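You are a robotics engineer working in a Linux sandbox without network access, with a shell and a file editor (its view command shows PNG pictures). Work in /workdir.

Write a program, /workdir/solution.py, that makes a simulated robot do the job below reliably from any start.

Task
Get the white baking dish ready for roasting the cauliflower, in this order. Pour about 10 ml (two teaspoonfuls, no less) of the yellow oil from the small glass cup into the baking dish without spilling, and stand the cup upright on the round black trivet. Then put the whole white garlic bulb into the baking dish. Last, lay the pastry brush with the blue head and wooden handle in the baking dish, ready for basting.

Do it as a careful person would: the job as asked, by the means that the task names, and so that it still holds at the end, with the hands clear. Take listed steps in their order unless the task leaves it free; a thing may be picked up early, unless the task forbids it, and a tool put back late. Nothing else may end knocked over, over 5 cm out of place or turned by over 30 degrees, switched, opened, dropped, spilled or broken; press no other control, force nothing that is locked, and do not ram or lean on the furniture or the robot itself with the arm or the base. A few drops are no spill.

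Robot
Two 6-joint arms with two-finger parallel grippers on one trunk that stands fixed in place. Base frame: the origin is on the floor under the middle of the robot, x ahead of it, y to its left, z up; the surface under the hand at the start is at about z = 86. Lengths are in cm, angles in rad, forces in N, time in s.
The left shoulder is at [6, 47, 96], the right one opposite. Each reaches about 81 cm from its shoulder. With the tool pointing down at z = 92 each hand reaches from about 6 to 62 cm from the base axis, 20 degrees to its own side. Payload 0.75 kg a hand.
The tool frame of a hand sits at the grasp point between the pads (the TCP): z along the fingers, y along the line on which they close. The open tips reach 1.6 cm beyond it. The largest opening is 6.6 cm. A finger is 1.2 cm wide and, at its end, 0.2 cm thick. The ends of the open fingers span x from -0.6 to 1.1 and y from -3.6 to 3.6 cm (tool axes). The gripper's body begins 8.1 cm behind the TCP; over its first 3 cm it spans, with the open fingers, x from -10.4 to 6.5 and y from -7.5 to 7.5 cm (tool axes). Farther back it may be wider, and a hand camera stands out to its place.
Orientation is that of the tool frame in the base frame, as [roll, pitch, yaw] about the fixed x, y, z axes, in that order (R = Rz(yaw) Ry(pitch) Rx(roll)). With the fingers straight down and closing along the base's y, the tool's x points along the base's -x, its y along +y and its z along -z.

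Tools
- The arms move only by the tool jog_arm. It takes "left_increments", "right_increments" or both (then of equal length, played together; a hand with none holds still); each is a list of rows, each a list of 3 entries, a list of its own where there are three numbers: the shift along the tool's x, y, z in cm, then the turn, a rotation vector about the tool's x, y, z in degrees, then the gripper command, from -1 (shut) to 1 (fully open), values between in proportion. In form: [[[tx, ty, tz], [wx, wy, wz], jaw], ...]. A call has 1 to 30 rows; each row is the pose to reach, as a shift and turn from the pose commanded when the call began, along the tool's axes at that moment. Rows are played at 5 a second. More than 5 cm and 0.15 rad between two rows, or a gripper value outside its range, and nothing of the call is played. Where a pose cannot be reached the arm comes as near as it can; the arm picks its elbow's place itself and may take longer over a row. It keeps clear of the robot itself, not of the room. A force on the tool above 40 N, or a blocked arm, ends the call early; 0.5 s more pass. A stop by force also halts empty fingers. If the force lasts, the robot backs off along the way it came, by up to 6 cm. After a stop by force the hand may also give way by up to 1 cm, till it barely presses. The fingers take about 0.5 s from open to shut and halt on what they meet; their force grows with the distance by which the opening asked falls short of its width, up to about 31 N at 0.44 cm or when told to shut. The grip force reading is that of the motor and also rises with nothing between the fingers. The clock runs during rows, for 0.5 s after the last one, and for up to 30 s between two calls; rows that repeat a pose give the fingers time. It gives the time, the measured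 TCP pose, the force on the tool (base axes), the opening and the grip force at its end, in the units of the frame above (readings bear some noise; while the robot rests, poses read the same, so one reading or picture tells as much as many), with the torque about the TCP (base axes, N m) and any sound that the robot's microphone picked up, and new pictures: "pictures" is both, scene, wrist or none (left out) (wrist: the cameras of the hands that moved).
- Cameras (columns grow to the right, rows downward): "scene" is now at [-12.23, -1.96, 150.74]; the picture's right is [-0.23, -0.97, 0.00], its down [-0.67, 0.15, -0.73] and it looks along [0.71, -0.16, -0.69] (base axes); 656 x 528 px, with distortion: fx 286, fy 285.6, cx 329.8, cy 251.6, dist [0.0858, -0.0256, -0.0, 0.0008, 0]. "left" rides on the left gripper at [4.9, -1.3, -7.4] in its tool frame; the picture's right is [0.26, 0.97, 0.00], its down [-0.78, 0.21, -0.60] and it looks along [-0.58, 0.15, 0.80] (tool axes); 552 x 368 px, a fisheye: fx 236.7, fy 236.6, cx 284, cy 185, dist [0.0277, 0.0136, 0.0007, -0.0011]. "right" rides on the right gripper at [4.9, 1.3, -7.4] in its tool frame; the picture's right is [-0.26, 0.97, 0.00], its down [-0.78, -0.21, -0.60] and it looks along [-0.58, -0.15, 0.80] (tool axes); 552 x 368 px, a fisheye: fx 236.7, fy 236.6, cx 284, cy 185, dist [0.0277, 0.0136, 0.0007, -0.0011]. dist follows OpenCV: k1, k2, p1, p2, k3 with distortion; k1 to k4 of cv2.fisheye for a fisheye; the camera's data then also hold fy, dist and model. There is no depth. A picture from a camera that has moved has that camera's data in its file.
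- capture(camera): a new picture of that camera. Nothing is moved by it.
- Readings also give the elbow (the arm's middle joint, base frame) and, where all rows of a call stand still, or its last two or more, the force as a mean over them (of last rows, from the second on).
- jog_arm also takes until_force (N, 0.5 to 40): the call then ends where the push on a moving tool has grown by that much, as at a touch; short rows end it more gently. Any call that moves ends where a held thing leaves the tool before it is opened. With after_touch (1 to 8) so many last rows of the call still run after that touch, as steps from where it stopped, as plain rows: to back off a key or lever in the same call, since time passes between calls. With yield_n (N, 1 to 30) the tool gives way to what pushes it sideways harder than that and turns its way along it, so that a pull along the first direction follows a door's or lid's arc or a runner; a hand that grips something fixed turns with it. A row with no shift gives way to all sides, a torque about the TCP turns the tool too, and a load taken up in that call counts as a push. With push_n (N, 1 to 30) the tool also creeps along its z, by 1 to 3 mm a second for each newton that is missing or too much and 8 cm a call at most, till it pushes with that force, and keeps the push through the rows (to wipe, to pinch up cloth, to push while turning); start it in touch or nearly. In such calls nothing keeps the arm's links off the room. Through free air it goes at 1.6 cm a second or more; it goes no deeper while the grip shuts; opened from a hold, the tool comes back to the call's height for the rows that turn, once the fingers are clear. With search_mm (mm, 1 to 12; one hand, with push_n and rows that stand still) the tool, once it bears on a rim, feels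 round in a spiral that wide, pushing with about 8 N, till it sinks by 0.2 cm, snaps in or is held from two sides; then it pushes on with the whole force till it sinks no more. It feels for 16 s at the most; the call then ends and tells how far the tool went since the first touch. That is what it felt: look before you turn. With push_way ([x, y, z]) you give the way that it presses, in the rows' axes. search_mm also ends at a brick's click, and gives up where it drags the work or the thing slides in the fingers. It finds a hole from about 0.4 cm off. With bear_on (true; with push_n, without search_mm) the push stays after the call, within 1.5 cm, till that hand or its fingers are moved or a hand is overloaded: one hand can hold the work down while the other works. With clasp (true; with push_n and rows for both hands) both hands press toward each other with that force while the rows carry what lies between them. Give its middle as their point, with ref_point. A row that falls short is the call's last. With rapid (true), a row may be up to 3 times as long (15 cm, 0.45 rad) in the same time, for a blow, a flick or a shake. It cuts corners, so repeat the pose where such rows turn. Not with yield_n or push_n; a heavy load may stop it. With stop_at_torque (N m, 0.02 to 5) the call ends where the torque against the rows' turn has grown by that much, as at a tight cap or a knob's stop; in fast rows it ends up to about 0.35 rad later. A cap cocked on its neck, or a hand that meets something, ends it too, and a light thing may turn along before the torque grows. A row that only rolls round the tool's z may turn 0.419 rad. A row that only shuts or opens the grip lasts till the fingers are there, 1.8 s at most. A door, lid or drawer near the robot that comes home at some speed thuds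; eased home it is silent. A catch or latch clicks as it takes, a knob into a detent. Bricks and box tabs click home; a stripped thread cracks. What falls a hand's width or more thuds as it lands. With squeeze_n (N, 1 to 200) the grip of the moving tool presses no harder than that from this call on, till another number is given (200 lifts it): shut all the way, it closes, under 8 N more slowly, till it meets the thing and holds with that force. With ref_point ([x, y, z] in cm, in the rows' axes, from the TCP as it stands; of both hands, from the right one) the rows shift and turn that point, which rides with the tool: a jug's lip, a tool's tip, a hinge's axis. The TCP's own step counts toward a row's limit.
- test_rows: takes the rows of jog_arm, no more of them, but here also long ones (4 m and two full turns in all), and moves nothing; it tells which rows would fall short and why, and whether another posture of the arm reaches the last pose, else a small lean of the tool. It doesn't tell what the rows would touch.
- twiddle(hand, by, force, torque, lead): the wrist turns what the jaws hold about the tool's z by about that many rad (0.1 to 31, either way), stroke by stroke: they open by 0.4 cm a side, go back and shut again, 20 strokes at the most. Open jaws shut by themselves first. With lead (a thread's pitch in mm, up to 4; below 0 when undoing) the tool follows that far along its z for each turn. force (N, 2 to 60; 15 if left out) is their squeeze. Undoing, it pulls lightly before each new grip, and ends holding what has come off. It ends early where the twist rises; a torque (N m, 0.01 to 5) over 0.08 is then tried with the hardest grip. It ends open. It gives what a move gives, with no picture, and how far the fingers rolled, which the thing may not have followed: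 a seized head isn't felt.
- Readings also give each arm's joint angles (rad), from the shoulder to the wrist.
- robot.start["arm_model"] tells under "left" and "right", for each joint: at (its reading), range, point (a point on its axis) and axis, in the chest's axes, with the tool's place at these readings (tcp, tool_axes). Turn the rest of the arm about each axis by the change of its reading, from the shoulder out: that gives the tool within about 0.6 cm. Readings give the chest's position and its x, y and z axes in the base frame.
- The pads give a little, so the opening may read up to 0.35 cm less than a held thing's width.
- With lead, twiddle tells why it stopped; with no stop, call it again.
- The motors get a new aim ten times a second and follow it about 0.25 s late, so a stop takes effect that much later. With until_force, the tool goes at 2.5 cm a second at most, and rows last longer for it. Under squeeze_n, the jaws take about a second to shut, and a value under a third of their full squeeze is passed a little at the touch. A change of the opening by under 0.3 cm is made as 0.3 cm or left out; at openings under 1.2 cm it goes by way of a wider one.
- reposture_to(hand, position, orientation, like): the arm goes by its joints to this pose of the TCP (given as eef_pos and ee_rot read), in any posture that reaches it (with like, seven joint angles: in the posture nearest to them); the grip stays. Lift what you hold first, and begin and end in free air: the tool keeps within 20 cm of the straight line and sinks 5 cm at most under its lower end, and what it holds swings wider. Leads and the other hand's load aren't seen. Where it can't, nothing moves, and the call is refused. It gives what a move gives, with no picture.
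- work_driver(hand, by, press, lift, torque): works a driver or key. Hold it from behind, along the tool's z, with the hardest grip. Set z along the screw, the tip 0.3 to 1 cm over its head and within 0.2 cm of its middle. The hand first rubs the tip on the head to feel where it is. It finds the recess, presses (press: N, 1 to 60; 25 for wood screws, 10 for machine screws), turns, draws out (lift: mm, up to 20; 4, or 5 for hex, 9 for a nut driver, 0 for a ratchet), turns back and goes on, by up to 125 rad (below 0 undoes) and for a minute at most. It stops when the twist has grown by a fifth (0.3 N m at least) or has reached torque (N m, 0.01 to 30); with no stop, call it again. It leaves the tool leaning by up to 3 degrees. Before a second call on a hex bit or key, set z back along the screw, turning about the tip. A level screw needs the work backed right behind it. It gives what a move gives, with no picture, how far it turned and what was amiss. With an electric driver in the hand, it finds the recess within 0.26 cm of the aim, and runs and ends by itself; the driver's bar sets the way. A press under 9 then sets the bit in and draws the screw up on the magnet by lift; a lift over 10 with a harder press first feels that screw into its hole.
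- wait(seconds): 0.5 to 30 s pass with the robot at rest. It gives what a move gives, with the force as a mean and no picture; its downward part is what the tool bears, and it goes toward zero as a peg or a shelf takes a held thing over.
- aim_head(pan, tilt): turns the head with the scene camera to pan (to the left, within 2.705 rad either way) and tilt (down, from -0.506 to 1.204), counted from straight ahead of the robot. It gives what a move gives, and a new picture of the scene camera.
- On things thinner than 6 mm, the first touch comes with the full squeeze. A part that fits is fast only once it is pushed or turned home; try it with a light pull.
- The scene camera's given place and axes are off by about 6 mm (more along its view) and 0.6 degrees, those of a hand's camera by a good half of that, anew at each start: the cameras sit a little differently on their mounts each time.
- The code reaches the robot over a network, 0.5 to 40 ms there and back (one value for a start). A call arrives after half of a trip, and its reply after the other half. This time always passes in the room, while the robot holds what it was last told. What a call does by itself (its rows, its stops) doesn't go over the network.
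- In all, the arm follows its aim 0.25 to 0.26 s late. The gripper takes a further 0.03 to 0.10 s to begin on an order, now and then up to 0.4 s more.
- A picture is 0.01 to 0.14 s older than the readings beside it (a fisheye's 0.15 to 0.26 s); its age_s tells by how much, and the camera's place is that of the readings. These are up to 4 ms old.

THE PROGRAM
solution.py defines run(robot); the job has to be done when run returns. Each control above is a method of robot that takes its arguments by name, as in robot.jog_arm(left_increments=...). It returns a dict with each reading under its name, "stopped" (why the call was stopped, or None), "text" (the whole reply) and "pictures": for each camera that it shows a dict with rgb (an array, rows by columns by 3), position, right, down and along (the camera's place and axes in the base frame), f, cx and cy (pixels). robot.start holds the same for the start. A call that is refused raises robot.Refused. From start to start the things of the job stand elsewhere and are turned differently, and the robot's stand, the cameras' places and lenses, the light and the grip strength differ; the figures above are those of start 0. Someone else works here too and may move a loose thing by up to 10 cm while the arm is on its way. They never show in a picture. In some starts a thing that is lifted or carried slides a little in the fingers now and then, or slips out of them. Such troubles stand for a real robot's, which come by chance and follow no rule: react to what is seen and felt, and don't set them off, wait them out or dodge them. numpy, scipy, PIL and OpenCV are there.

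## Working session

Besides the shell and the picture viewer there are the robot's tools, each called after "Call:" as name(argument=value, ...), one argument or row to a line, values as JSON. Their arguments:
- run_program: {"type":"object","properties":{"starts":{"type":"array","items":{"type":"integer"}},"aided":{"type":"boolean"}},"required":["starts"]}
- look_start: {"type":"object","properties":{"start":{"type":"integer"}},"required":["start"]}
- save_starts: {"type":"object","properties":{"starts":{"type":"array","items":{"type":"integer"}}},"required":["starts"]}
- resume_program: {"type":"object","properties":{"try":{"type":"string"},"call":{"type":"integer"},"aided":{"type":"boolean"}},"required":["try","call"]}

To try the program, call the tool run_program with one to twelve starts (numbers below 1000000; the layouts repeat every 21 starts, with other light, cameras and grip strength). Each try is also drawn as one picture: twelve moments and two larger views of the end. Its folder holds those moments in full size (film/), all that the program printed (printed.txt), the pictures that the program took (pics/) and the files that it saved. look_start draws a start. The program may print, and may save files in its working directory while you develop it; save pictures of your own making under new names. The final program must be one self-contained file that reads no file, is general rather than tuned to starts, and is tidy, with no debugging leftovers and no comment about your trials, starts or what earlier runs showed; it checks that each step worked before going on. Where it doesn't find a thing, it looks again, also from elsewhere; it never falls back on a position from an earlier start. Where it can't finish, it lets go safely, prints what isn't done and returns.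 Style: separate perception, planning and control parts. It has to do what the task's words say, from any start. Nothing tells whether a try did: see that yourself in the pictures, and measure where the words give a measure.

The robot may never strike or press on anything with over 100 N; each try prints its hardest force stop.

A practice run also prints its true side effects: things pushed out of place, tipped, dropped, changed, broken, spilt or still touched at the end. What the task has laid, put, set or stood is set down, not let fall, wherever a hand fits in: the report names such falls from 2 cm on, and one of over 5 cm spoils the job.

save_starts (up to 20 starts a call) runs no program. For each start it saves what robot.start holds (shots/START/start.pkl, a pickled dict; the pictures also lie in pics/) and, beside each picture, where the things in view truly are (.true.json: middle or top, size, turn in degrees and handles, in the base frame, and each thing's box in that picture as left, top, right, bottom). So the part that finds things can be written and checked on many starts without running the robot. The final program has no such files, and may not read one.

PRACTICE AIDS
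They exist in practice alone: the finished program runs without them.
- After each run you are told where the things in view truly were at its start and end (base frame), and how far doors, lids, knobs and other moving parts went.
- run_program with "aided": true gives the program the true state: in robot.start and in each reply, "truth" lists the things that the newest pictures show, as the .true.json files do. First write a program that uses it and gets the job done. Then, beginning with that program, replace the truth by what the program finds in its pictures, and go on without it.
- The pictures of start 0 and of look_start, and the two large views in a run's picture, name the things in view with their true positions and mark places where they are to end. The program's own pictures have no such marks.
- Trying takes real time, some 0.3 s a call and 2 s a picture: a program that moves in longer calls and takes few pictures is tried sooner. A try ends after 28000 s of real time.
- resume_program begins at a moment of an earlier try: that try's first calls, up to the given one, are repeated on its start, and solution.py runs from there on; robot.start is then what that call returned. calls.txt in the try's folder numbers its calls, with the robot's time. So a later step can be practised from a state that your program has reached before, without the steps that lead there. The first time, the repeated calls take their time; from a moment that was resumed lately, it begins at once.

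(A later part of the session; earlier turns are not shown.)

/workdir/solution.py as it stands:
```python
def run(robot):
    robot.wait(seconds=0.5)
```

```bash
cd /workdir/dev; cat src/d_planning.py src/e_control.py
```

```text
# ======================================================================================
# Planning
# ======================================================================================

CARRY_Z = TABLE_Z + DISH_HEIGHT + 2.0  # of the underside of what is carried
HAND_OUTLINE = np.array([[x, y * side, z] for side in (1, -1) for x, y, z in (
    (0.5, 3.6, 1.6), (0.5, 4.8, -2.5), (0.5, 6.2, -5.5), (2.0, 7.5, -8.1),
    (6.5, 3.5, -8.1), (6.5, 3.5, -11.0), (-10.4, 1.0, -8.1), (-10.4, 1.0, -11.0))])
PUDDLE_SPOT, GARLIC_SPOT, BRUSH_SPOT = (-4.2, 3.2), (5.6, 3.6), (0.0, -4.2)  # toward the near end, the near side
PINCH_BEARING, PINCH_DEPTH = 25.0, 1.0


@dataclass
class Obstacle:
    """An upright block: a rectangular core, widened all round by a radius."""
    pose: Pose
    core: tuple
    radius: float
    top: float

    def distance(self, points):
        flat = np.abs(self.pose.inverse().place(points)[:, :2])
        sideways = np.linalg.norm(np.maximum(flat - self.core, 0), axis=1) - self.radius
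        return np.maximum(sideways, points[:, 2] - self.top).min()


def dish_obstacle(dish):
    return Obstacle(dish, (DISH_HALF_SPAN - 4, DISH_HALF_SIZE[1] - 4), 4, TABLE_Z + DISH_HEIGHT)


def round_obstacle(place, radius, top):
    return Obstacle(lying_at(place, 0), (0, 0), radius, top)


def crowding(tool, obstacles):
    """A cost for a hand that comes close to other things."""
    gap = min((obstacle.distance(tool.place(HAND_OUTLINE)) for obstacle in obstacles), default=math.inf)
    return max(0.0, 2.2 - gap) ** 2


def strain(kinematics, poses, joints=None):
    """A cost for going straight through the poses; infinite if the arm cannot."""
    joints, worst = kinematics.posture(poses[0]) if joints is None else joints, 0.0
    for first, second in zip(poses, poses[1:]):
        distance, angle = first.gap(second)
        count = math.ceil(max(distance / 6, angle / 0.25, 1))
        for k in range(count):
            last = joints
            joints = None if last is None else kinematics.inverse(first.toward(second, (k + 1) / count), last)
            if joints is None or np.abs(joints - last).max() > 0.9:
                return math.inf
            elbow, wrist = joints[2], abs(joints[4])
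            shortfalls = 0.85 - elbow, elbow - 2.4, 0.4 - wrist, (abs(joints[5]) - 2.6) / 2
            worst = max(worst, 10 * np.maximum(shortfalls, 0).sum())
    return worst


def cheapest(options, cost, what):
    """Of (fixed cost, option) pairs, the option with the least fixed and further cost."""
    best, least = None, math.inf
    for fixed, option in sorted(options, key=lambda pair: pair[0]):
        total = fixed + cost(option) if fixed < least else math.inf
        if total < least:
            best, least = option, total
    if best is None:
        raise Trouble(f"{what} is out of reach")
    return best


def downward(yaw, lean=0.0, roll=0.0):
    """Tool axes with the fingers down, leaning toward the yaw and rolled about that direction."""
    return turn("z", yaw) @ turn("x", roll) @ turn("y", -lean) @ FINGERS_DOWN


def raised(tool, height):
    return tool.shifted(height * UP)


def outlook(kinematics, reach, inward, z, lean=0.0, spin=0.0, roll=0.0):
    """A pose over the table, counted from the shoulder and mirrored for the left arm."""
    side = -np.sign(kinematics.shoulder[1])
    return Pose(at_height(kinematics.shoulder + reach * heading(side * inward), z),
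                downward(side * inward, lean, side * roll) @ turn("z", side * spin))


def cup_outlook(kinematics, place):
    yaw = bearing(place - kinematics.shoulder)
    return Pose(at_height(place - 11 * heading(yaw), TABLE_Z + 13), downward(yaw, 35))


def top_outlook(kinematics, place):
    yaw = bearing(place - kinematics.shoulder)
    back = max(0.0, apart(place, kinematics.shoulder) - 46)
    return Pose(at_height(place - back * heading(yaw), TABLE_Z + 15), downward(yaw, min(30.0, 3 * back)))


def near_corner(dish, shoulder):
    """The signs that turn the spots in the dish toward the end and the side that are nearer to a shoulder."""
    return np.where(dish.inverse().place(shoulder)[:2] < 0, -1, 1)


def spot_in(dish, corner, spot):
    return at_height(dish.place([*(corner * spot), 0]), DISH_FLOOR_Z)


def plan_pinch(kinematics, rim):
    """The cup's frame (at its rim's middle, y toward the pinched wall) and the tool's pose for the pinch."""
    cup = lying_at(rim, bearing(rim - kinematics.shoulder) + PINCH_BEARING, rim[2])

    def pinch(lean):
        axes = downward(0, lean, -CUP_WALL_SLANT)
        slope = math.radians(lean)
        behind = PINCH_DEPTH * math.tan(slope) + 1.1 / math.cos(slope)
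        ahead = 1.6 * math.sin(slope) + 0.6 * math.cos(slope)
        down_the_wall = -turn("x", -CUP_WALL_SLANT)[:, 2]
        return cup @ Pose([(behind - ahead) / 2, CUP_RIM_RADIUS, 0.1] + PINCH_DEPTH * down_the_wall, axes)

    options = [(((lean - 20) / 22) ** 2, pinch(lean)) for lean in range(20, 60, 2)]
    return cup, cheapest(options, lambda tool: strain(kinematics, [before_pinch(tool), tool]), "the cup")


def before_pinch(tool):
    return raised(tool.shifted(-3 * tool.axes[:, 2]), 3)


def pouring_pose(spot, yaw, tilt):
    """The cup's pose with its lip over the spot and its lowest point just above the dish's rim."""
    axes = turn("z", yaw) @ turn("x", tilt)
    wall = np.c_[np.zeros(len(CUP_PROFILE)), -CUP_PROFILE[:, 1], CUP_PROFILE[:, 0] - CUP_RIM_HEIGHT] @ axes.T
    return Pose(at_height(spot - wall[-1], TABLE_Z + DISH_HEIGHT + 0.6 - wall[:, 2].min()), axes)


def plan_pour(kinematics, joints, held, spot, obstacles):
    """The heading of the axis about which the cup is tipped."""
    here, facing = kinematics.forward(joints), bearing(spot - kinematics.shoulder)

    def cost(yaw):
        tools = [pouring_pose(spot, yaw, tilt) @ held.inverse() for tilt in (0, 35, 70)]
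        return strain(kinematics, [here] + tools, joints) + crowding(tools[0], obstacles)

    return cheapest([(abs(offset - 20) / 60, facing + offset) for offset in range(-40, 81, 10)], cost, "the dish")


def plan_set_down(kinematics, joints, held, goals, obstacles, lift, what):
    """Of (fixed cost, pose) pairs for the held thing, the one that suits the arm best."""
    here = kinematics.forward(joints)

    def cost(goal):
        tool = goal @ held.inverse()
        return strain(kinematics, [here, raised(tool, lift), tool], joints) + crowding(tool, obstacles)

    return cheapest(goals, cost, what)


def any_heading(kinematics, held, place, best_offset=0.0):
    """Poses at a place for a round thing; the cheapest has the hand pointing away from the shoulder."""
    facing = bearing(place - kinematics.shoulder) + best_offset - bearing(held.inverse().axes[:, 1]) + 90
    return [(abs(offset) / 90, Pose(place, turn("z", facing + offset))) for offset in range(-120, 121, 15)]


def brush_goals(dish, place):
    """Poses along the dish's length; rolling the brush a little lets the arm reach farther."""
    return [(abs(roll) / 24, Pose(place, dish.axes @ turn("z", flip) @ turn("x", roll)))
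            for flip in (0, 180) for roll in (0, 8, -8, 16, -16, 24, -24)]


def garlic_grips(kinematics, garlic):
    facing = bearing(garlic.position - kinematics.shoulder)
    return [(abs(offset) / 90 + lean / 25, Pose(garlic.position + 2.4 * UP, downward(facing + offset, lean)))
            for offset in range(-90, 91, 15) for lean in (0, 10, 20, 30)]


def brush_grips(kinematics, brush):
    facing, grips = bearing(brush.position - kinematics.shoulder), []
    for flip, lean in product((0, 180), (0, 10, -10, 20, -20, 30, -30)):
        yaw = bearing(brush.axes[:, 0]) + flip
        tips = 1.6 * math.cos(math.radians(lean)) + 0.9 * math.sin(math.radians(abs(lean)))
        along = 1.0 - 1.2 * math.sin(math.radians(lean)) * (1 if flip == 0 else -1)
        grips.append((abs(wrapped(yaw - facing)) / 180 + abs(lean) / 25,
                      Pose(brush.place([along, 0, tips + 0.15]), downward(yaw, lean))))
    return grips


def plan_grip(kinematics, thing, grips, goals_for, obstacles, what):
    """The tool's pose for taking a thing, such that it can also be set down at one of its goals."""
    lift = CARRY_Z - TABLE_Z

    def cost(tool):
        held, taking = tool.inverse() @ thing, strain(kinematics, [raised(tool, lift), tool])
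        if taking == math.inf:
            return taking
        ends = [(fixed, goal @ held.inverse()) for fixed, goal in goals_for(held) if fixed < 1.1]
        setting = math.inf
        for fixed, end in sorted(ends, key=lambda pair: pair[0]):
            if fixed < setting:
                setting = min(setting, fixed + strain(kinematics, [raised(end, lift), end]))
        return taking + setting + crowding(tool, obstacles)

    return cheapest(grips, cost, what)


# ======================================================================================
# Control
# ======================================================================================

OPEN, HALF_OPEN, SHUT = 1.0, 0.0, -1.0


def eased(rows):
    """The shares of a way that takes so many rows at full pace, with a gentle start and end."""
    count = math.ceil(rows) + (2 if rows > 1 else 1)
    speeds = np.minimum(np.minimum(np.arange(count) + 1, count - np.arange(count)), 3)
    return np.cumsum(speeds) / speeds.sum()


@dataclass
class Hold:
    held: Pose  # of the thing, in the tool frame
    origin: Pose  # of the tool, where it took the thing
    least_opening: float


class Link:
    """The robot with its latest readings and its calibration."""

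    def __init__(self, robot):
        self.robot, self.readings = robot, dict(robot.start)
        self.kinematics = {hand: Kinematics(robot.start, hand) for hand in ("right", "left")}
        self.calibration = Calibration(self.kinematics)

    def call(self, control, **arguments):
        reply = getattr(self.robot, control)(**arguments)
        self.readings.update(reply)
        return reply

    def joint_readings(self, hand):
        return np.array(self.readings[hand + "_joint angles"], float)[JOINTS]

    def view(self, name):
        """A new picture as (camera name, camera, joint readings)."""
        camera = Camera(self.call("capture", camera=name)["pictures"][name])
        joints = None if name == "scene" else self.joint_readings(name)
        camera.pose = self.calibration.true_pose(name, camera, joints)
        return name, camera, joints

    def look(self, name):
        return self.view(name)[1]


class Arm:
    """Moves one tool to true poses, allowing for the joints' offsets, sag and friction."""

    def __init__(self, link, hand):
        self.link, self.hand, self.kinematics = link, hand, link.kinematics[hand]
        self.command = link.joint_readings(hand)
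        self.sense = np.zeros(6)
        self.learned_lag = np.zeros((3, 6))
        self.jaw = OPEN
        self.hold = None

    @property
    def joints(self):
        return self.link.joint_readings(self.hand) + self.link.calibration.joint_offsets(self.hand)

    @property
    def pose(self):
        return self.kinematics.forward(self.joints)

    @property
    def opening(self):
        return self.link.readings[self.hand + "_gripper_width"]

    def _usual_lag(self, joints, sense):
        """Where each joint comes to rest, relative to its command, after turning in the given sense."""
        tool, points, axes = self.kinematics.chain(joints)
        outward = np.cross(axes[1], UP)
        masses = np.array([points[1] + points[2], points[2] + points[4], points[4] + tool.position]) / 2
        load = np.array([0.8, 0.8, 0.9]) @ ((masses - points[1]) @ outward)
        sag = np.array([0, 0.019 * load - 0.2, -0.1, 0, 0.2, 0])
        friction = np.array([0.2, 0.45 + 0.01 * abs(load), 0.3, 0.3, 0.3, 0.3])
        return np.radians(sag - sense * friction)

    def _commands(self, path):
        here, commands = self.joints, []
        for joints in path:
            turning = np.abs(joints - here) > 0.003
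            self.sense = np.where(turning, np.sign(joints - here), self.sense)
            here = np.where(turning, joints, here)
            lag = self._usual_lag(joints, self.sense) + self.learned_lag[self.sense.astype(int), range(6)]
            commands.append(joints - self.link.calibration.joint_offsets(self.hand) - lag)
        return commands

    def _learn(self, before):
        """Remember the lag of the joints that have just turned."""
        lag = self.link.joint_readings(self.hand) - self.command
        surprise = np.clip(lag - self._usual_lag(self.joints, self.sense), -0.03, 0.03)
        for joint in np.flatnonzero((self.joints - before) * self.sense > -0.002):
            known = self.learned_lag[int(self.sense[joint])]
            known[joint] += 0.6 * (surprise[joint] - known[joint])

    def _send(self, commands, **options):
        """Play joint commands as rows. Gives why the robot stopped early, or None."""
        rows, last = [], self.command
        for command in commands:
            distance, angle = self.kinematics.forward(last).gap(self.kinematics.forward(command))
            count = math.ceil(max(distance / 4.6, angle / 0.135, 1e-6))
            rows += [last + (command - last) * (k + 1) / count for k in range(count)]
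            last = command
        while rows:
            batch, rows = rows[:30], rows[30:]
            origin = self.kinematics.forward(self.command).inverse()
            steps = [origin @ self.kinematics.forward(row) for row in batch]
            increments = [[step.position.tolist(), np.degrees(rotation_vector(step.axes)).tolist(), self.jaw]
                          for step in steps]
            reply = self.link.call("jog_arm", **{self.hand + "_increments": increments}, pictures="none", **options)
            self.command = batch[-1]
            if reply["stopped"]:
                self.command = self.link.joint_readings(self.hand)
                return reply["stopped"]
        return None

    def follow(self, path, hold=2, **options):
        """Go through true joint angles. Gives why the robot stopped early, or None."""
        before, commands = self.joints, self._commands(path)
        stopped = self._send(commands + commands[-1:] * hold, **options)
        if not stopped:
            self._learn(before)
        return stopped

    def _insist(self, plan_path, **options):
        """Follow a path, and plan it anew after a stop: the joints' friction alone can pass for a force."""
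        for _ in range(3):
            stopped = self.follow(plan_path(), **options)
            if self.hold and self.opening < self.hold.least_opening:
                self.hold = None
                raise Setback(f"the {self.hand} hand lost what it held")
            if not stopped:
                return
        raise Setback(f"the {self.hand} arm was stopped: {stopped}")

    def swing_to(self, pose):
        """Go to a pose in free air by the joints."""
        goal = self.kinematics.posture(pose)
        if goal is None:
            raise Setback(f"the {self.hand} arm cannot reach {np.round(pose.position)}")

        def path():
            start, (distance, angle) = self.joints, self.pose.gap(pose)
            rows = max(distance / 3.5, angle / 0.12, np.abs(goal - start).max() / 0.12)
            return [start + (goal - start) * share for share in eased(rows)]

        self._insist(path)

    def move(self, pose, pace=2.5, turn_pace=6.0, **options):
        """Go straight to a pose; the paces are per row."""
        def path():
            start, joints = self.pose, [self.joints]
            distance, angle = start.gap(pose)
            for share in eased(max(distance / pace, math.degrees(angle) / turn_pace)):
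                joints.append(self.kinematics.inverse(start.toward(pose, share), joints[-1]))
                if joints[-1] is None:
                    raise Setback(f"the {self.hand} arm cannot reach {np.round(pose.position)}")
            return joints[1:]

        self._insist(path, **options)

    def settle(self, pose, tolerance, tries=2, **options):
        """Go straight to a pose, then work off what is left of the way."""
        self.move(pose, **options)
        for _ in range(tries):
            if self.pose.gap(pose)[0] > tolerance:
                self.move(pose)

    def set_jaw(self, jaw, **options):
        self.jaw = jaw
        self._send([self.command] * 3, **options)

    def take(self, thing, openings, squeeze):
        """Shut the fingers on a thing with that pose, and check that they stop within the range of openings."""
        self.set_jaw(SHUT, squeeze_n=squeeze)
        if not openings[0] < self.opening < openings[1]:
            raise Setback(f"the {self.hand} hand missed its grip")
        self.hold = Hold(self.pose.inverse() @ thing, self.pose, openings[0])

    def release(self, jaw):
        self.hold = None
        self.set_jaw(jaw)
```

```bash
cd /workdir/dev; cat src/f_job.py; cat harness.py lib.py mk.py
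```

```text
# ======================================================================================
# The job
# ======================================================================================

OIL_WANTED = 11.0  # ml in the dish when the cup is tipped back, which adds a little more
OIL_PER_DEGREE = 0.9
FIRST_TILT, LAST_TILT = 26.0, 85.0
ATTEMPTS = 5
HEAD_PANS, HEAD_TILT = (-0.1, -0.55, 0.35), 0.8
PARKING = {"right": (28, -20, 112), "left": (28, -5, 112)}
OUTLOOKS = {
    "left": [(34, 25, 109), (40, 25, 101, 0, 50), (40, 30, 101, 0, -50), (46, 40, 104, -15),
             (46, 35, 102, 25, 0, 20), (38, 30, 102, 10, 0, -20)],
    "right": [(35, 10, 110), (42, 15, 102, 0, 50), (42, 8, 102, 0, -50), (46, 25, 106, -15), (54, 28, 101, 5),
              (60, 22, 100, 28, 0, -20), (57, 15, 100, 25, 0, 20), (56, 12, 100, 10)]}


class Job:
    def __init__(self, robot):
        self.link = Link(robot)
        self.right, self.left = Arm(self.link, "right"), Arm(self.link, "left")
        self.pan = None
        self.dish = self.corner = self.trivet = self.garlic_place = None
        self.oil_poured = False

    # ---- looking

    def park(self, arm):
        pose = outlook(arm.kinematics, *PARKING[arm.hand])
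        if arm.pose.gap(pose)[0] > 3:
            arm.swing_to(pose)

    def scene(self, pan=HEAD_PANS[0]):
        if pan != self.pan:
            self.link.call("aim_head", pan=pan, tilt=HEAD_TILT)
            self.pan = pan
        return self.link.view("scene")

    def viewpoints(self, arm=None):
        """Pictures from ever other places; an arm that is free first gets out of the way and then looks too."""
        if arm:
            self.park(arm)
        for pan in HEAD_PANS:
            yield self.scene(pan)[1]
        for numbers in OUTLOOKS[arm.hand] if arm else ():
            arm.swing_to(outlook(arm.kinematics, *numbers))
            yield self.link.look(arm.hand)

    def seek(self, what, find, arm=None):
        for camera in self.viewpoints(arm):
            found = find(camera)
            if found is not None:
                return found
        raise Trouble(f"{what} is nowhere to be seen")

    def seek_closely(self, what, guess, closer, find):
        """Look with the right hand's camera at each place that a picture from afar suggests."""
        def confirmed(camera):
            for place in guess(camera)[:2]:
                pose = closer(self.right.kinematics, place)
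                if self.right.kinematics.posture(pose) is not None:
                    self.right.swing_to(pose)
                    found = find(self.link.look("right"), place)
                    if found is not None:
                        return found
            return None

        return self.seek(what, confirmed, self.right)

    def calibrate(self):
        self.park(self.right)
        self.park(self.left)
        views = [self.scene()]
        for arm in (self.left, self.right):
            for numbers in OUTLOOKS[arm.hand]:
                arm.swing_to(outlook(arm.kinematics, *numbers))
                views.append(self.link.view(arm.hand))
            self.park(arm)
        if min(self.link.calibration.fit(views).values()) < 40:
            raise Setback("the cameras' pictures do not agree")

    def update_dish(self):
        """Find the dish anew. Tells whether it has been moved."""
        known, dish = self.dish, self.seek("the baking dish", find_dish)
        if known is None:
            self.dish, self.corner = dish, near_corner(dish, self.right.kinematics.shoulder)
            return True
        swing = wrapped(bearing(dish.axes[:, 0]) - bearing(known.axes[:, 0]), 180)
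        moved = apart(dish.position, known.position) > 1.0 or abs(swing) > 6
        if moved:
            self.dish = Pose(dish.position, turn("z", swing) @ known.axes)
        return moved

    def update_trivet(self):
        """Find the trivet anew. Tells whether it has been moved."""
        known, self.trivet = self.trivet, self.seek("the trivet", lambda camera: find_trivet([camera]))
        return known is None or apart(known, self.trivet) > 1.5

    def obstacles(self):
        """The dish, and the garlic while it stands on the table."""
        places = guess_garlic_places(self.scene()[1], self.garlic_place)
        return [dish_obstacle(self.dish)] + [round_obstacle(place, 3.0, TABLE_Z + 5.2) for place in places[:1]]

    # ---- the oil

    def take_cup(self):
        arm = self.right
        arm.jaw = HALF_OPEN
        rim = self.seek_closely("the oil cup", guess_cup_places, cup_outlook, find_cup)
        cup, tool = plan_pinch(arm.kinematics, rim)
        arm.move(before_pinch(tool))
        seen = find_cup(self.link.look("right"), rim)
        if seen is None or apart(seen, rim) > 1.5:
            raise Setback("the cup is no longer where it was")
        shift = (seen - rim) * [1, 1, 0.5]
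        cup, tool = cup.shifted(shift), tool.shifted(shift)
        arm.move(tool.toward(before_pinch(tool), 0.4), pace=1.0)
        arm.settle(tool, 0.3, tries=1, pace=0.7)
        arm.take(cup, (0.08, 1.6), 200)
        away = CARRY_Z - TABLE_Z
        arm.move(raised(tool.shifted(-0.35 * away * heading(bearing(rim - arm.kinematics.shoulder))), away), pace=1.0)
        self.look_at_held_cup()

    def look_at_held_cup(self, slack=0.0):
        """Measure how the cup hangs in the fingers; changes within the slack (rad) are taken for noise."""
        arm, camera = self.right, self.link.look("right")
        expected = arm.pose @ arm.hold.held
        rim = find_held_cup(camera, expected)
        if rim is not None and expected.gap(rim)[1] >= slack:
            arm.hold.held = arm.pose.inverse() @ rim

    def pour(self):
        arm, obstacles = self.right, self.obstacles()
        self.update_dish()
        while True:
            spot = spot_in(self.dish, self.corner, PUDDLE_SPOT)
            yaw = plan_pour(arm.kinematics, arm.joints, arm.hold.held, spot, obstacles)
            arm.move(raised(pouring_pose(spot, yaw, 0), 1.4) @ arm.hold.held.inverse(), pace=2.0)
            self.look_at_held_cup()
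            if not self.update_dish():
                break

        def tip(tilt, **options):
            arm.move(pouring_pose(spot, yaw, tilt) @ arm.hold.held.inverse(), **options)

        tilt = FIRST_TILT
        while tilt < LAST_TILT:
            tip(tilt, turn_pace=4.0, hold=8)
            self.look_at_held_cup(slack=0.12)
            poured = measure_puddle(self.scene()[1], self.dish, spot, arm.pose @ arm.hold.held)
            if poured > OIL_WANTED - 0.4:
                break
            tilt += np.clip(0.8 * (OIL_WANTED - poured) / OIL_PER_DEGREE, 1.0, 5.0)
        tip(tilt / 2, hold=0)
        arm.move(raised(pouring_pose(spot, yaw, 0), 1.4) @ arm.hold.held.inverse())
        self.oil_poured = True
        measure_puddle(self.scene()[1], self.dish, spot, arm.pose @ arm.hold.held)

    def stand_cup(self):
        arm, obstacles, lift = self.right, self.obstacles(), CARRY_Z - TRIVET_TOP_Z
        goals = any_heading(arm.kinematics, arm.hold.held, self.trivet + CUP_RIM_HEIGHT * UP, PINCH_BEARING)
        goal = plan_set_down(arm.kinematics, arm.joints, arm.hold.held, goals, obstacles, lift, "the trivet")
        arm.move(raised(goal, lift) @ arm.hold.held.inverse(), pace=2.0)
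        self.look_at_held_cup()
        self.scene()
        arm.move(raised(goal, 1.2) @ arm.hold.held.inverse(), pace=1.2)
        self.look_at_held_cup()
        arm.move(raised(goal, -0.15) @ arm.hold.held.inverse(), pace=0.5)
        self.link.look("right")
        arm.release(HALF_OPEN)
        arm.move(before_pinch(arm.pose), pace=1.0)
        self.link.look("right")
        arm.move(raised(arm.pose, 6))
        self.link.look("right")
        measure_puddle(self.scene()[1], self.dish, spot_in(self.dish, self.corner, PUDDLE_SPOT))

    def oil(self):
        if self.dish is None:
            self.update_dish()
            self.update_trivet()
        self.take_cup()
        if not self.oil_poured:
            self.pour()
        self.stand_cup()

    # ---- the garlic and the brush

    def carry_to_dish(self, arm, spot, goals_at, jaw):
        lift = CARRY_Z - DISH_FLOOR_Z
        arm.move(raised(arm.hold.origin, CARRY_Z - TABLE_Z), pace=1.2)
        self.link.look(arm.hand)
        self.update_dish()
        while True:
            goals = goals_at(arm.hold.held, spot_in(self.dish, self.corner, spot))
            goal = plan_set_down(arm.kinematics, arm.joints, arm.hold.held, goals, [], lift, "the dish")
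            arm.settle(raised(goal, lift) @ arm.hold.held.inverse(), 0.4)
            if not self.update_dish():
                break
        self.link.look(arm.hand)
        tool = goal @ arm.hold.held.inverse()
        arm.move(raised(tool, 1.5), pace=1.2)
        arm.move(raised(tool, 0.1), pace=0.6)
        self.link.look(arm.hand)
        arm.release(jaw)
        arm.move(raised(arm.pose, lift + 1), pace=1.2)
        self.link.look(arm.hand)

    def garlic(self):
        arm = self.right
        arm.jaw = OPEN
        place = self.seek_closely("the garlic", guess_garlic_places, top_outlook, find_garlic)
        self.update_dish()
        garlic = lying_at(place, 0)

        def goals_at(held, spot):
            return any_heading(arm.kinematics, held, spot)

        obstacles = [dish_obstacle(self.dish), round_obstacle(self.trivet, TRIVET_RADIUS, TRIVET_TOP_Z),
                     round_obstacle(self.trivet, CUP_RADIUS, TRIVET_TOP_Z + CUP_HEIGHT)]
        tool = plan_grip(arm.kinematics, garlic, garlic_grips(arm.kinematics, garlic),
                         lambda held: goals_at(held, spot_in(self.dish, self.corner, GARLIC_SPOT)), obstacles, "the garlic")
        arm.move(raised(tool, 6))
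        seen = find_garlic(self.link.look("right"), place)
        if seen is None or apart(seen, place) > 1.5:
            raise Setback("the garlic is no longer where it was")
        garlic, tool = garlic.shifted(seen - place), tool.shifted(seen - place)
        arm.settle(raised(tool, 3), 0.25, pace=1.2)
        arm.move(tool, pace=0.8)
        arm.take(garlic, (4.0, 6.3), 20)
        self.carry_to_dish(arm, GARLIC_SPOT, goals_at, OPEN)
        self.park(arm)

    def brush(self):
        arm = self.left
        arm.jaw = 0.2
        brush = self.seek("the brush", find_brush, arm)
        self.update_dish()

        def goals_at(held, spot):
            return brush_goals(self.dish, spot)

        tool = plan_grip(arm.kinematics, brush, brush_grips(arm.kinematics, brush),
                         lambda held: goals_at(held, spot_in(self.dish, self.corner, BRUSH_SPOT)),
                         [dish_obstacle(self.dish)], "the brush")
        arm.swing_to(raised(tool, 12))
        arm.move(raised(tool, 6))
        seen = find_brush(self.link.look("left"), brush.position)
        if seen is None or apart(seen.position, brush.position) > 2.5:
            raise Setback("the brush is no longer where it was")
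        tool = seen @ brush.inverse() @ tool
        arm.settle(raised(tool, 2), 0.25, pace=1.2)
        arm.settle(tool, 0.25, tries=1, pace=0.6)
        arm.take(seen, (0.7, 3.0), 200)
        self.carry_to_dish(arm, BRUSH_SPOT, goals_at, -0.1)
        self.park(arm)
        self.scene()

    # ---- the order of the steps

    def let_go(self, arm):
        """Put back what the hand holds, open it and lift it clear."""
        if arm.hold:
            origin = arm.hold.origin
            arm.move(arm.pose.shifted((origin.position[2] + CARRY_Z - TABLE_Z - arm.pose.position[2]) * UP))
            arm.move(raised(origin, CARRY_Z - TABLE_Z), pace=2.0)
            arm.move(origin, pace=0.8)
        if arm.jaw == SHUT:
            arm.release(OPEN if arm.opening > 2.5 else HALF_OPEN)
        if arm.pose.position[2] < TABLE_Z + 12:
            arm.move(raised(before_pinch(arm.pose), 4), pace=1.2)

    def persist(self, step):
        for attempt in range(ATTEMPTS):
            try:
                return step()
            except Setback as setback:
                print(f"Trying again: {setback}.")
                self.let_go(self.right)
                self.let_go(self.left)
        raise Trouble("too many attempts failed")


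def run(robot):
    job = Job(robot)
    for step in (job.calibrate, job.oil, job.garlic, job.brush):
        job.persist(step)

# ---- development harness (not part of the final program)
import pickle, time, sys
LOG=open('log.txt','w')
np.set_printoptions(precision=2,suppress=True,linewidth=220)
def say(*a): print(*a,file=LOG,flush=True)
TRUTH={}
class Recorder:
    def __init__(s,robot):
        s._r=robot; s.start=robot.start; s.Refused=robot.Refused; s.f=open('rec.pkl','wb'); s.n=0; s.tag=''; s.last=robot.start
        s.put('start',{},robot.start)
    def put(s,name,kw,rep):
        f=sys._getframe(2); st=[]
        while f: st.append(f.f_code.co_name); f=f.f_back
        tag='cal' if 'calibrate' in st else s.tag or '/'.join(x for x in st[::-1] if x in vars(Job) and x not in ('persist','scene'))
        TRUTH.update({t['name']:t for t in rep.get('truth',[])})
        pickle.dump((s.n,name,tag,{k:v for k,v in kw.items() if 'increments' not in k},rep),s.f); s.f.flush()
    def __getattr__(s,name):
        def f(**kw):
            rep=getattr(s._r,name)(**kw); s.n+=1; s.last=rep; s.put(name,kw,rep)
            if rep.get('stopped'): say('STOPPED',s.n,rep['stopped'])
            if 'sound' in rep.get('text','').lower() or 'thud' in rep.get('text','').lower(): say('SOUND',s.n,[l for l in rep['text'].split('\n') if 'sound' in l.lower() or 'thud' in l.lower()])
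            return rep
        return f
def truth(rep,name):
    for t in rep.get('truth',[]):
        if t['name']==name: return t
MOVES=open('moves.pkl','wb')
_follow=Arm.follow
def follow(s,path,*a,**kw):
    b=s.joints; r=_follow(s,path,*a,**kw); g=s.kinematics.forward(path[-1]); p=s.pose; L=s.link.readings; h=s.hand
    say(f"#{s.link.robot.n} t{L['time_s']} {h[0]}",g.position.round(1),'err',(p.position-g.position).round(1),np.degrees(rotation_vector(p.axes@g.axes.T)).round(),'q',s.joints[2:].round(1),'w',s.opening,r or '')
    pickle.dump((h,b,s.joints,path[-1],s.link.joint_readings(h)-s.command,s.sense,s.jaw),MOVES); MOVES.flush()
    return r
Arm.follow=follow
def show(v):
    if isinstance(v,Pose): return f"{v.position} yaw {bearing(v.axes[:,0]):.0f} tilt {math.degrees(math.acos(np.clip(v.axes[2,2],-1,1))):.1f}"
    if isinstance(v,(tuple,list)): return '('+', '.join(show(x) for x in v[:3])+')'
    return f'{v:.2f}' if isinstance(v,float) else str(v)
FINDS=open('finds.pkl','wb'); QUAL=[]
_climb=climb
def climb(*a,**k):
    r=_climb(*a,**k); QUAL.append(r[1]); return r
def logged(name,thing):
    if name not in globals(): return
    f=globals()[name]
    def g(*a,**k):
        QUAL.clear(); t0=time.time(); r=f(*a,**k); t=TRUTH.get(thing)
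        cams=a[0] if isinstance(a[0],list) else [a[0]]
        say('   ',name,'w' if cams[0].fisheye else 's',show(r),f'q{max(QUAL,default=0):.2f} {time.time()-t0:.1f}s','| true',t and (t['centre'],t.get('yaw'),t.get('tilt')))
        pickle.dump((name,REC.n,[c.pose.position for c in cams],[c.pose.axes for c in cams],[(x.position,x.axes) if isinstance(x,Pose) else x for x in a[1:]],(r.position,r.axes) if isinstance(r,Pose) else r),FINDS); FINDS.flush()
        return r
    globals()[name]=g
for _n,_t in dict(find_dish='baking dish',find_trivet='trivet',find_cup='glass oil cup',find_held_cup='glass oil cup',measure_puddle='',find_garlic='garlic bulb',find_brush='pastry brush',find_garlic_in_dish='garlic bulb',find_held_brush='pastry brush').items(): logged(_n,_t)
_take=Arm.take
def take(s,*a):
    try: _take(s,*a)
    finally: say('    take',s.opening,s.link.readings[s.hand+'_grip_force'])
Arm.take=take
_fit=Calibration.fit
def fit(s,v):
    t=time.time(); r=_fit(s,v); say('cal',r,round(time.time()-t),np.degrees(s.values[:6]),np.degrees(s.values[12:18])); np.save('cal.npy',s.values); return r
Calibration.fit=fit
_print=print
def print(*a,**k):
    _print(*a,**k)
    if 'file' not in k: _print('PRINT',*a,file=LOG,flush=True)
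_run=run
def run(robot):
    global REC
    REC=Recorder(robot); (globals().get('experiment') or _run)(REC)
import glob,pickle,sys,time,json,os
for _f in sorted(glob.glob('/workdir/dev/src/*.py')): exec(compile(open(_f).read(),_f,'exec'))
np.set_printoptions(precision=2,suppress=True,linewidth=200)
def records(run,name='rec.pkl'):
    f=open(f'/workdir/runs/{run}/{name}','rb'); out=[]
    while True:
        try: out.append(pickle.load(f))
        except (EOFError,pickle.UnpicklingError): return out
def truth(rep,name):
    for t in rep.get('truth',[]):
        if t['name']==name: return t
def viewof(rep,name):
    return name,Camera(rep['pictures'][name]),None if name=='scene' else np.array(rep[name+'_joint angles'])[JOINTS]
def tile(ims,cols,out='v.png'):
    ims=[np.clip(i if i.ndim==3 else np.dstack([i]*3),0,255).astype(np.uint8) for i in ims]
    h=max(i.shape[0] for i in ims);w=max(i.shape[1] for i in ims)
    ims=[cv2.copyMakeBorder(i,0,h-i.shape[0],0,w-i.shape[1],0) for i in ims]
    while len(ims)%cols: ims.append(np.zeros_like(ims[0]))
    cv2.imwrite(out,np.vstack([np.hstack(ims[i:i+cols]) for i in range(0,len(ims),cols)])[...,::-1])
def survey(run):
    """calibrated views of a run: list of (tag,name,camera,truths,call)"""
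    R=records(run); st=R[0][4]; K={h:Kinematics(st,h) for h in ('right','left')}; cal=Calibration(K)
    caps=[];last={}
    for n,name,tag,kw,rep in R:
        last={**last,**rep}
        if name=='capture': caps.append((n,tag,kw['camera'],last))
    f=f'/workdir/runs/{run}/cal.npy'
    if os.path.exists(f): cal.values=np.load(f)
    else:
        print(run,cal.fit([viewof(rep,c) for n,tag,c,rep in caps if tag=='cal'])); np.save(f,cal.values)
    out=[];T={}
    for n,tag,c,rep in caps:
        v=viewof(rep,c); v[1].pose=cal.true_pose(*v); T={**T,**{t['name']:t for t in rep.get('truth',[])}}
        if c!='scene': v[1].tool=K[c].forward(v[2]+cal.joint_offsets(c))
        out.append((tag,c,v[1],T,n))
    return out
def runs(pat): return sorted((os.path.basename(d) for d in glob.glob('/workdir/runs/'+pat)),key=lambda r:(r[:3],int(r.split('start')[1])))
def finds(run):
    return records(run,'finds.pkl')
def dots(im,c,pts,col=(255,0,0),s=1):
    for u in c.project(pts): cv2.circle(im,(int(u[0]*s),int(u[1]*s)),1,col,-1)
def label(im,t): cv2.putText(im,str(t),(5,22),0,0.7,(255,0,0),2); return im
import sys,glob
src=''.join(open(f).read() for f in sorted(glob.glob('/workdir/dev/src/*.py')))
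if len(sys.argv)>1: src+=open('/workdir/dev/harness.py').read()+''.join(open('/workdir/dev/'+f).read() for f in sys.argv[1:])
open('/workdir/solution.py','w').write(src)
```

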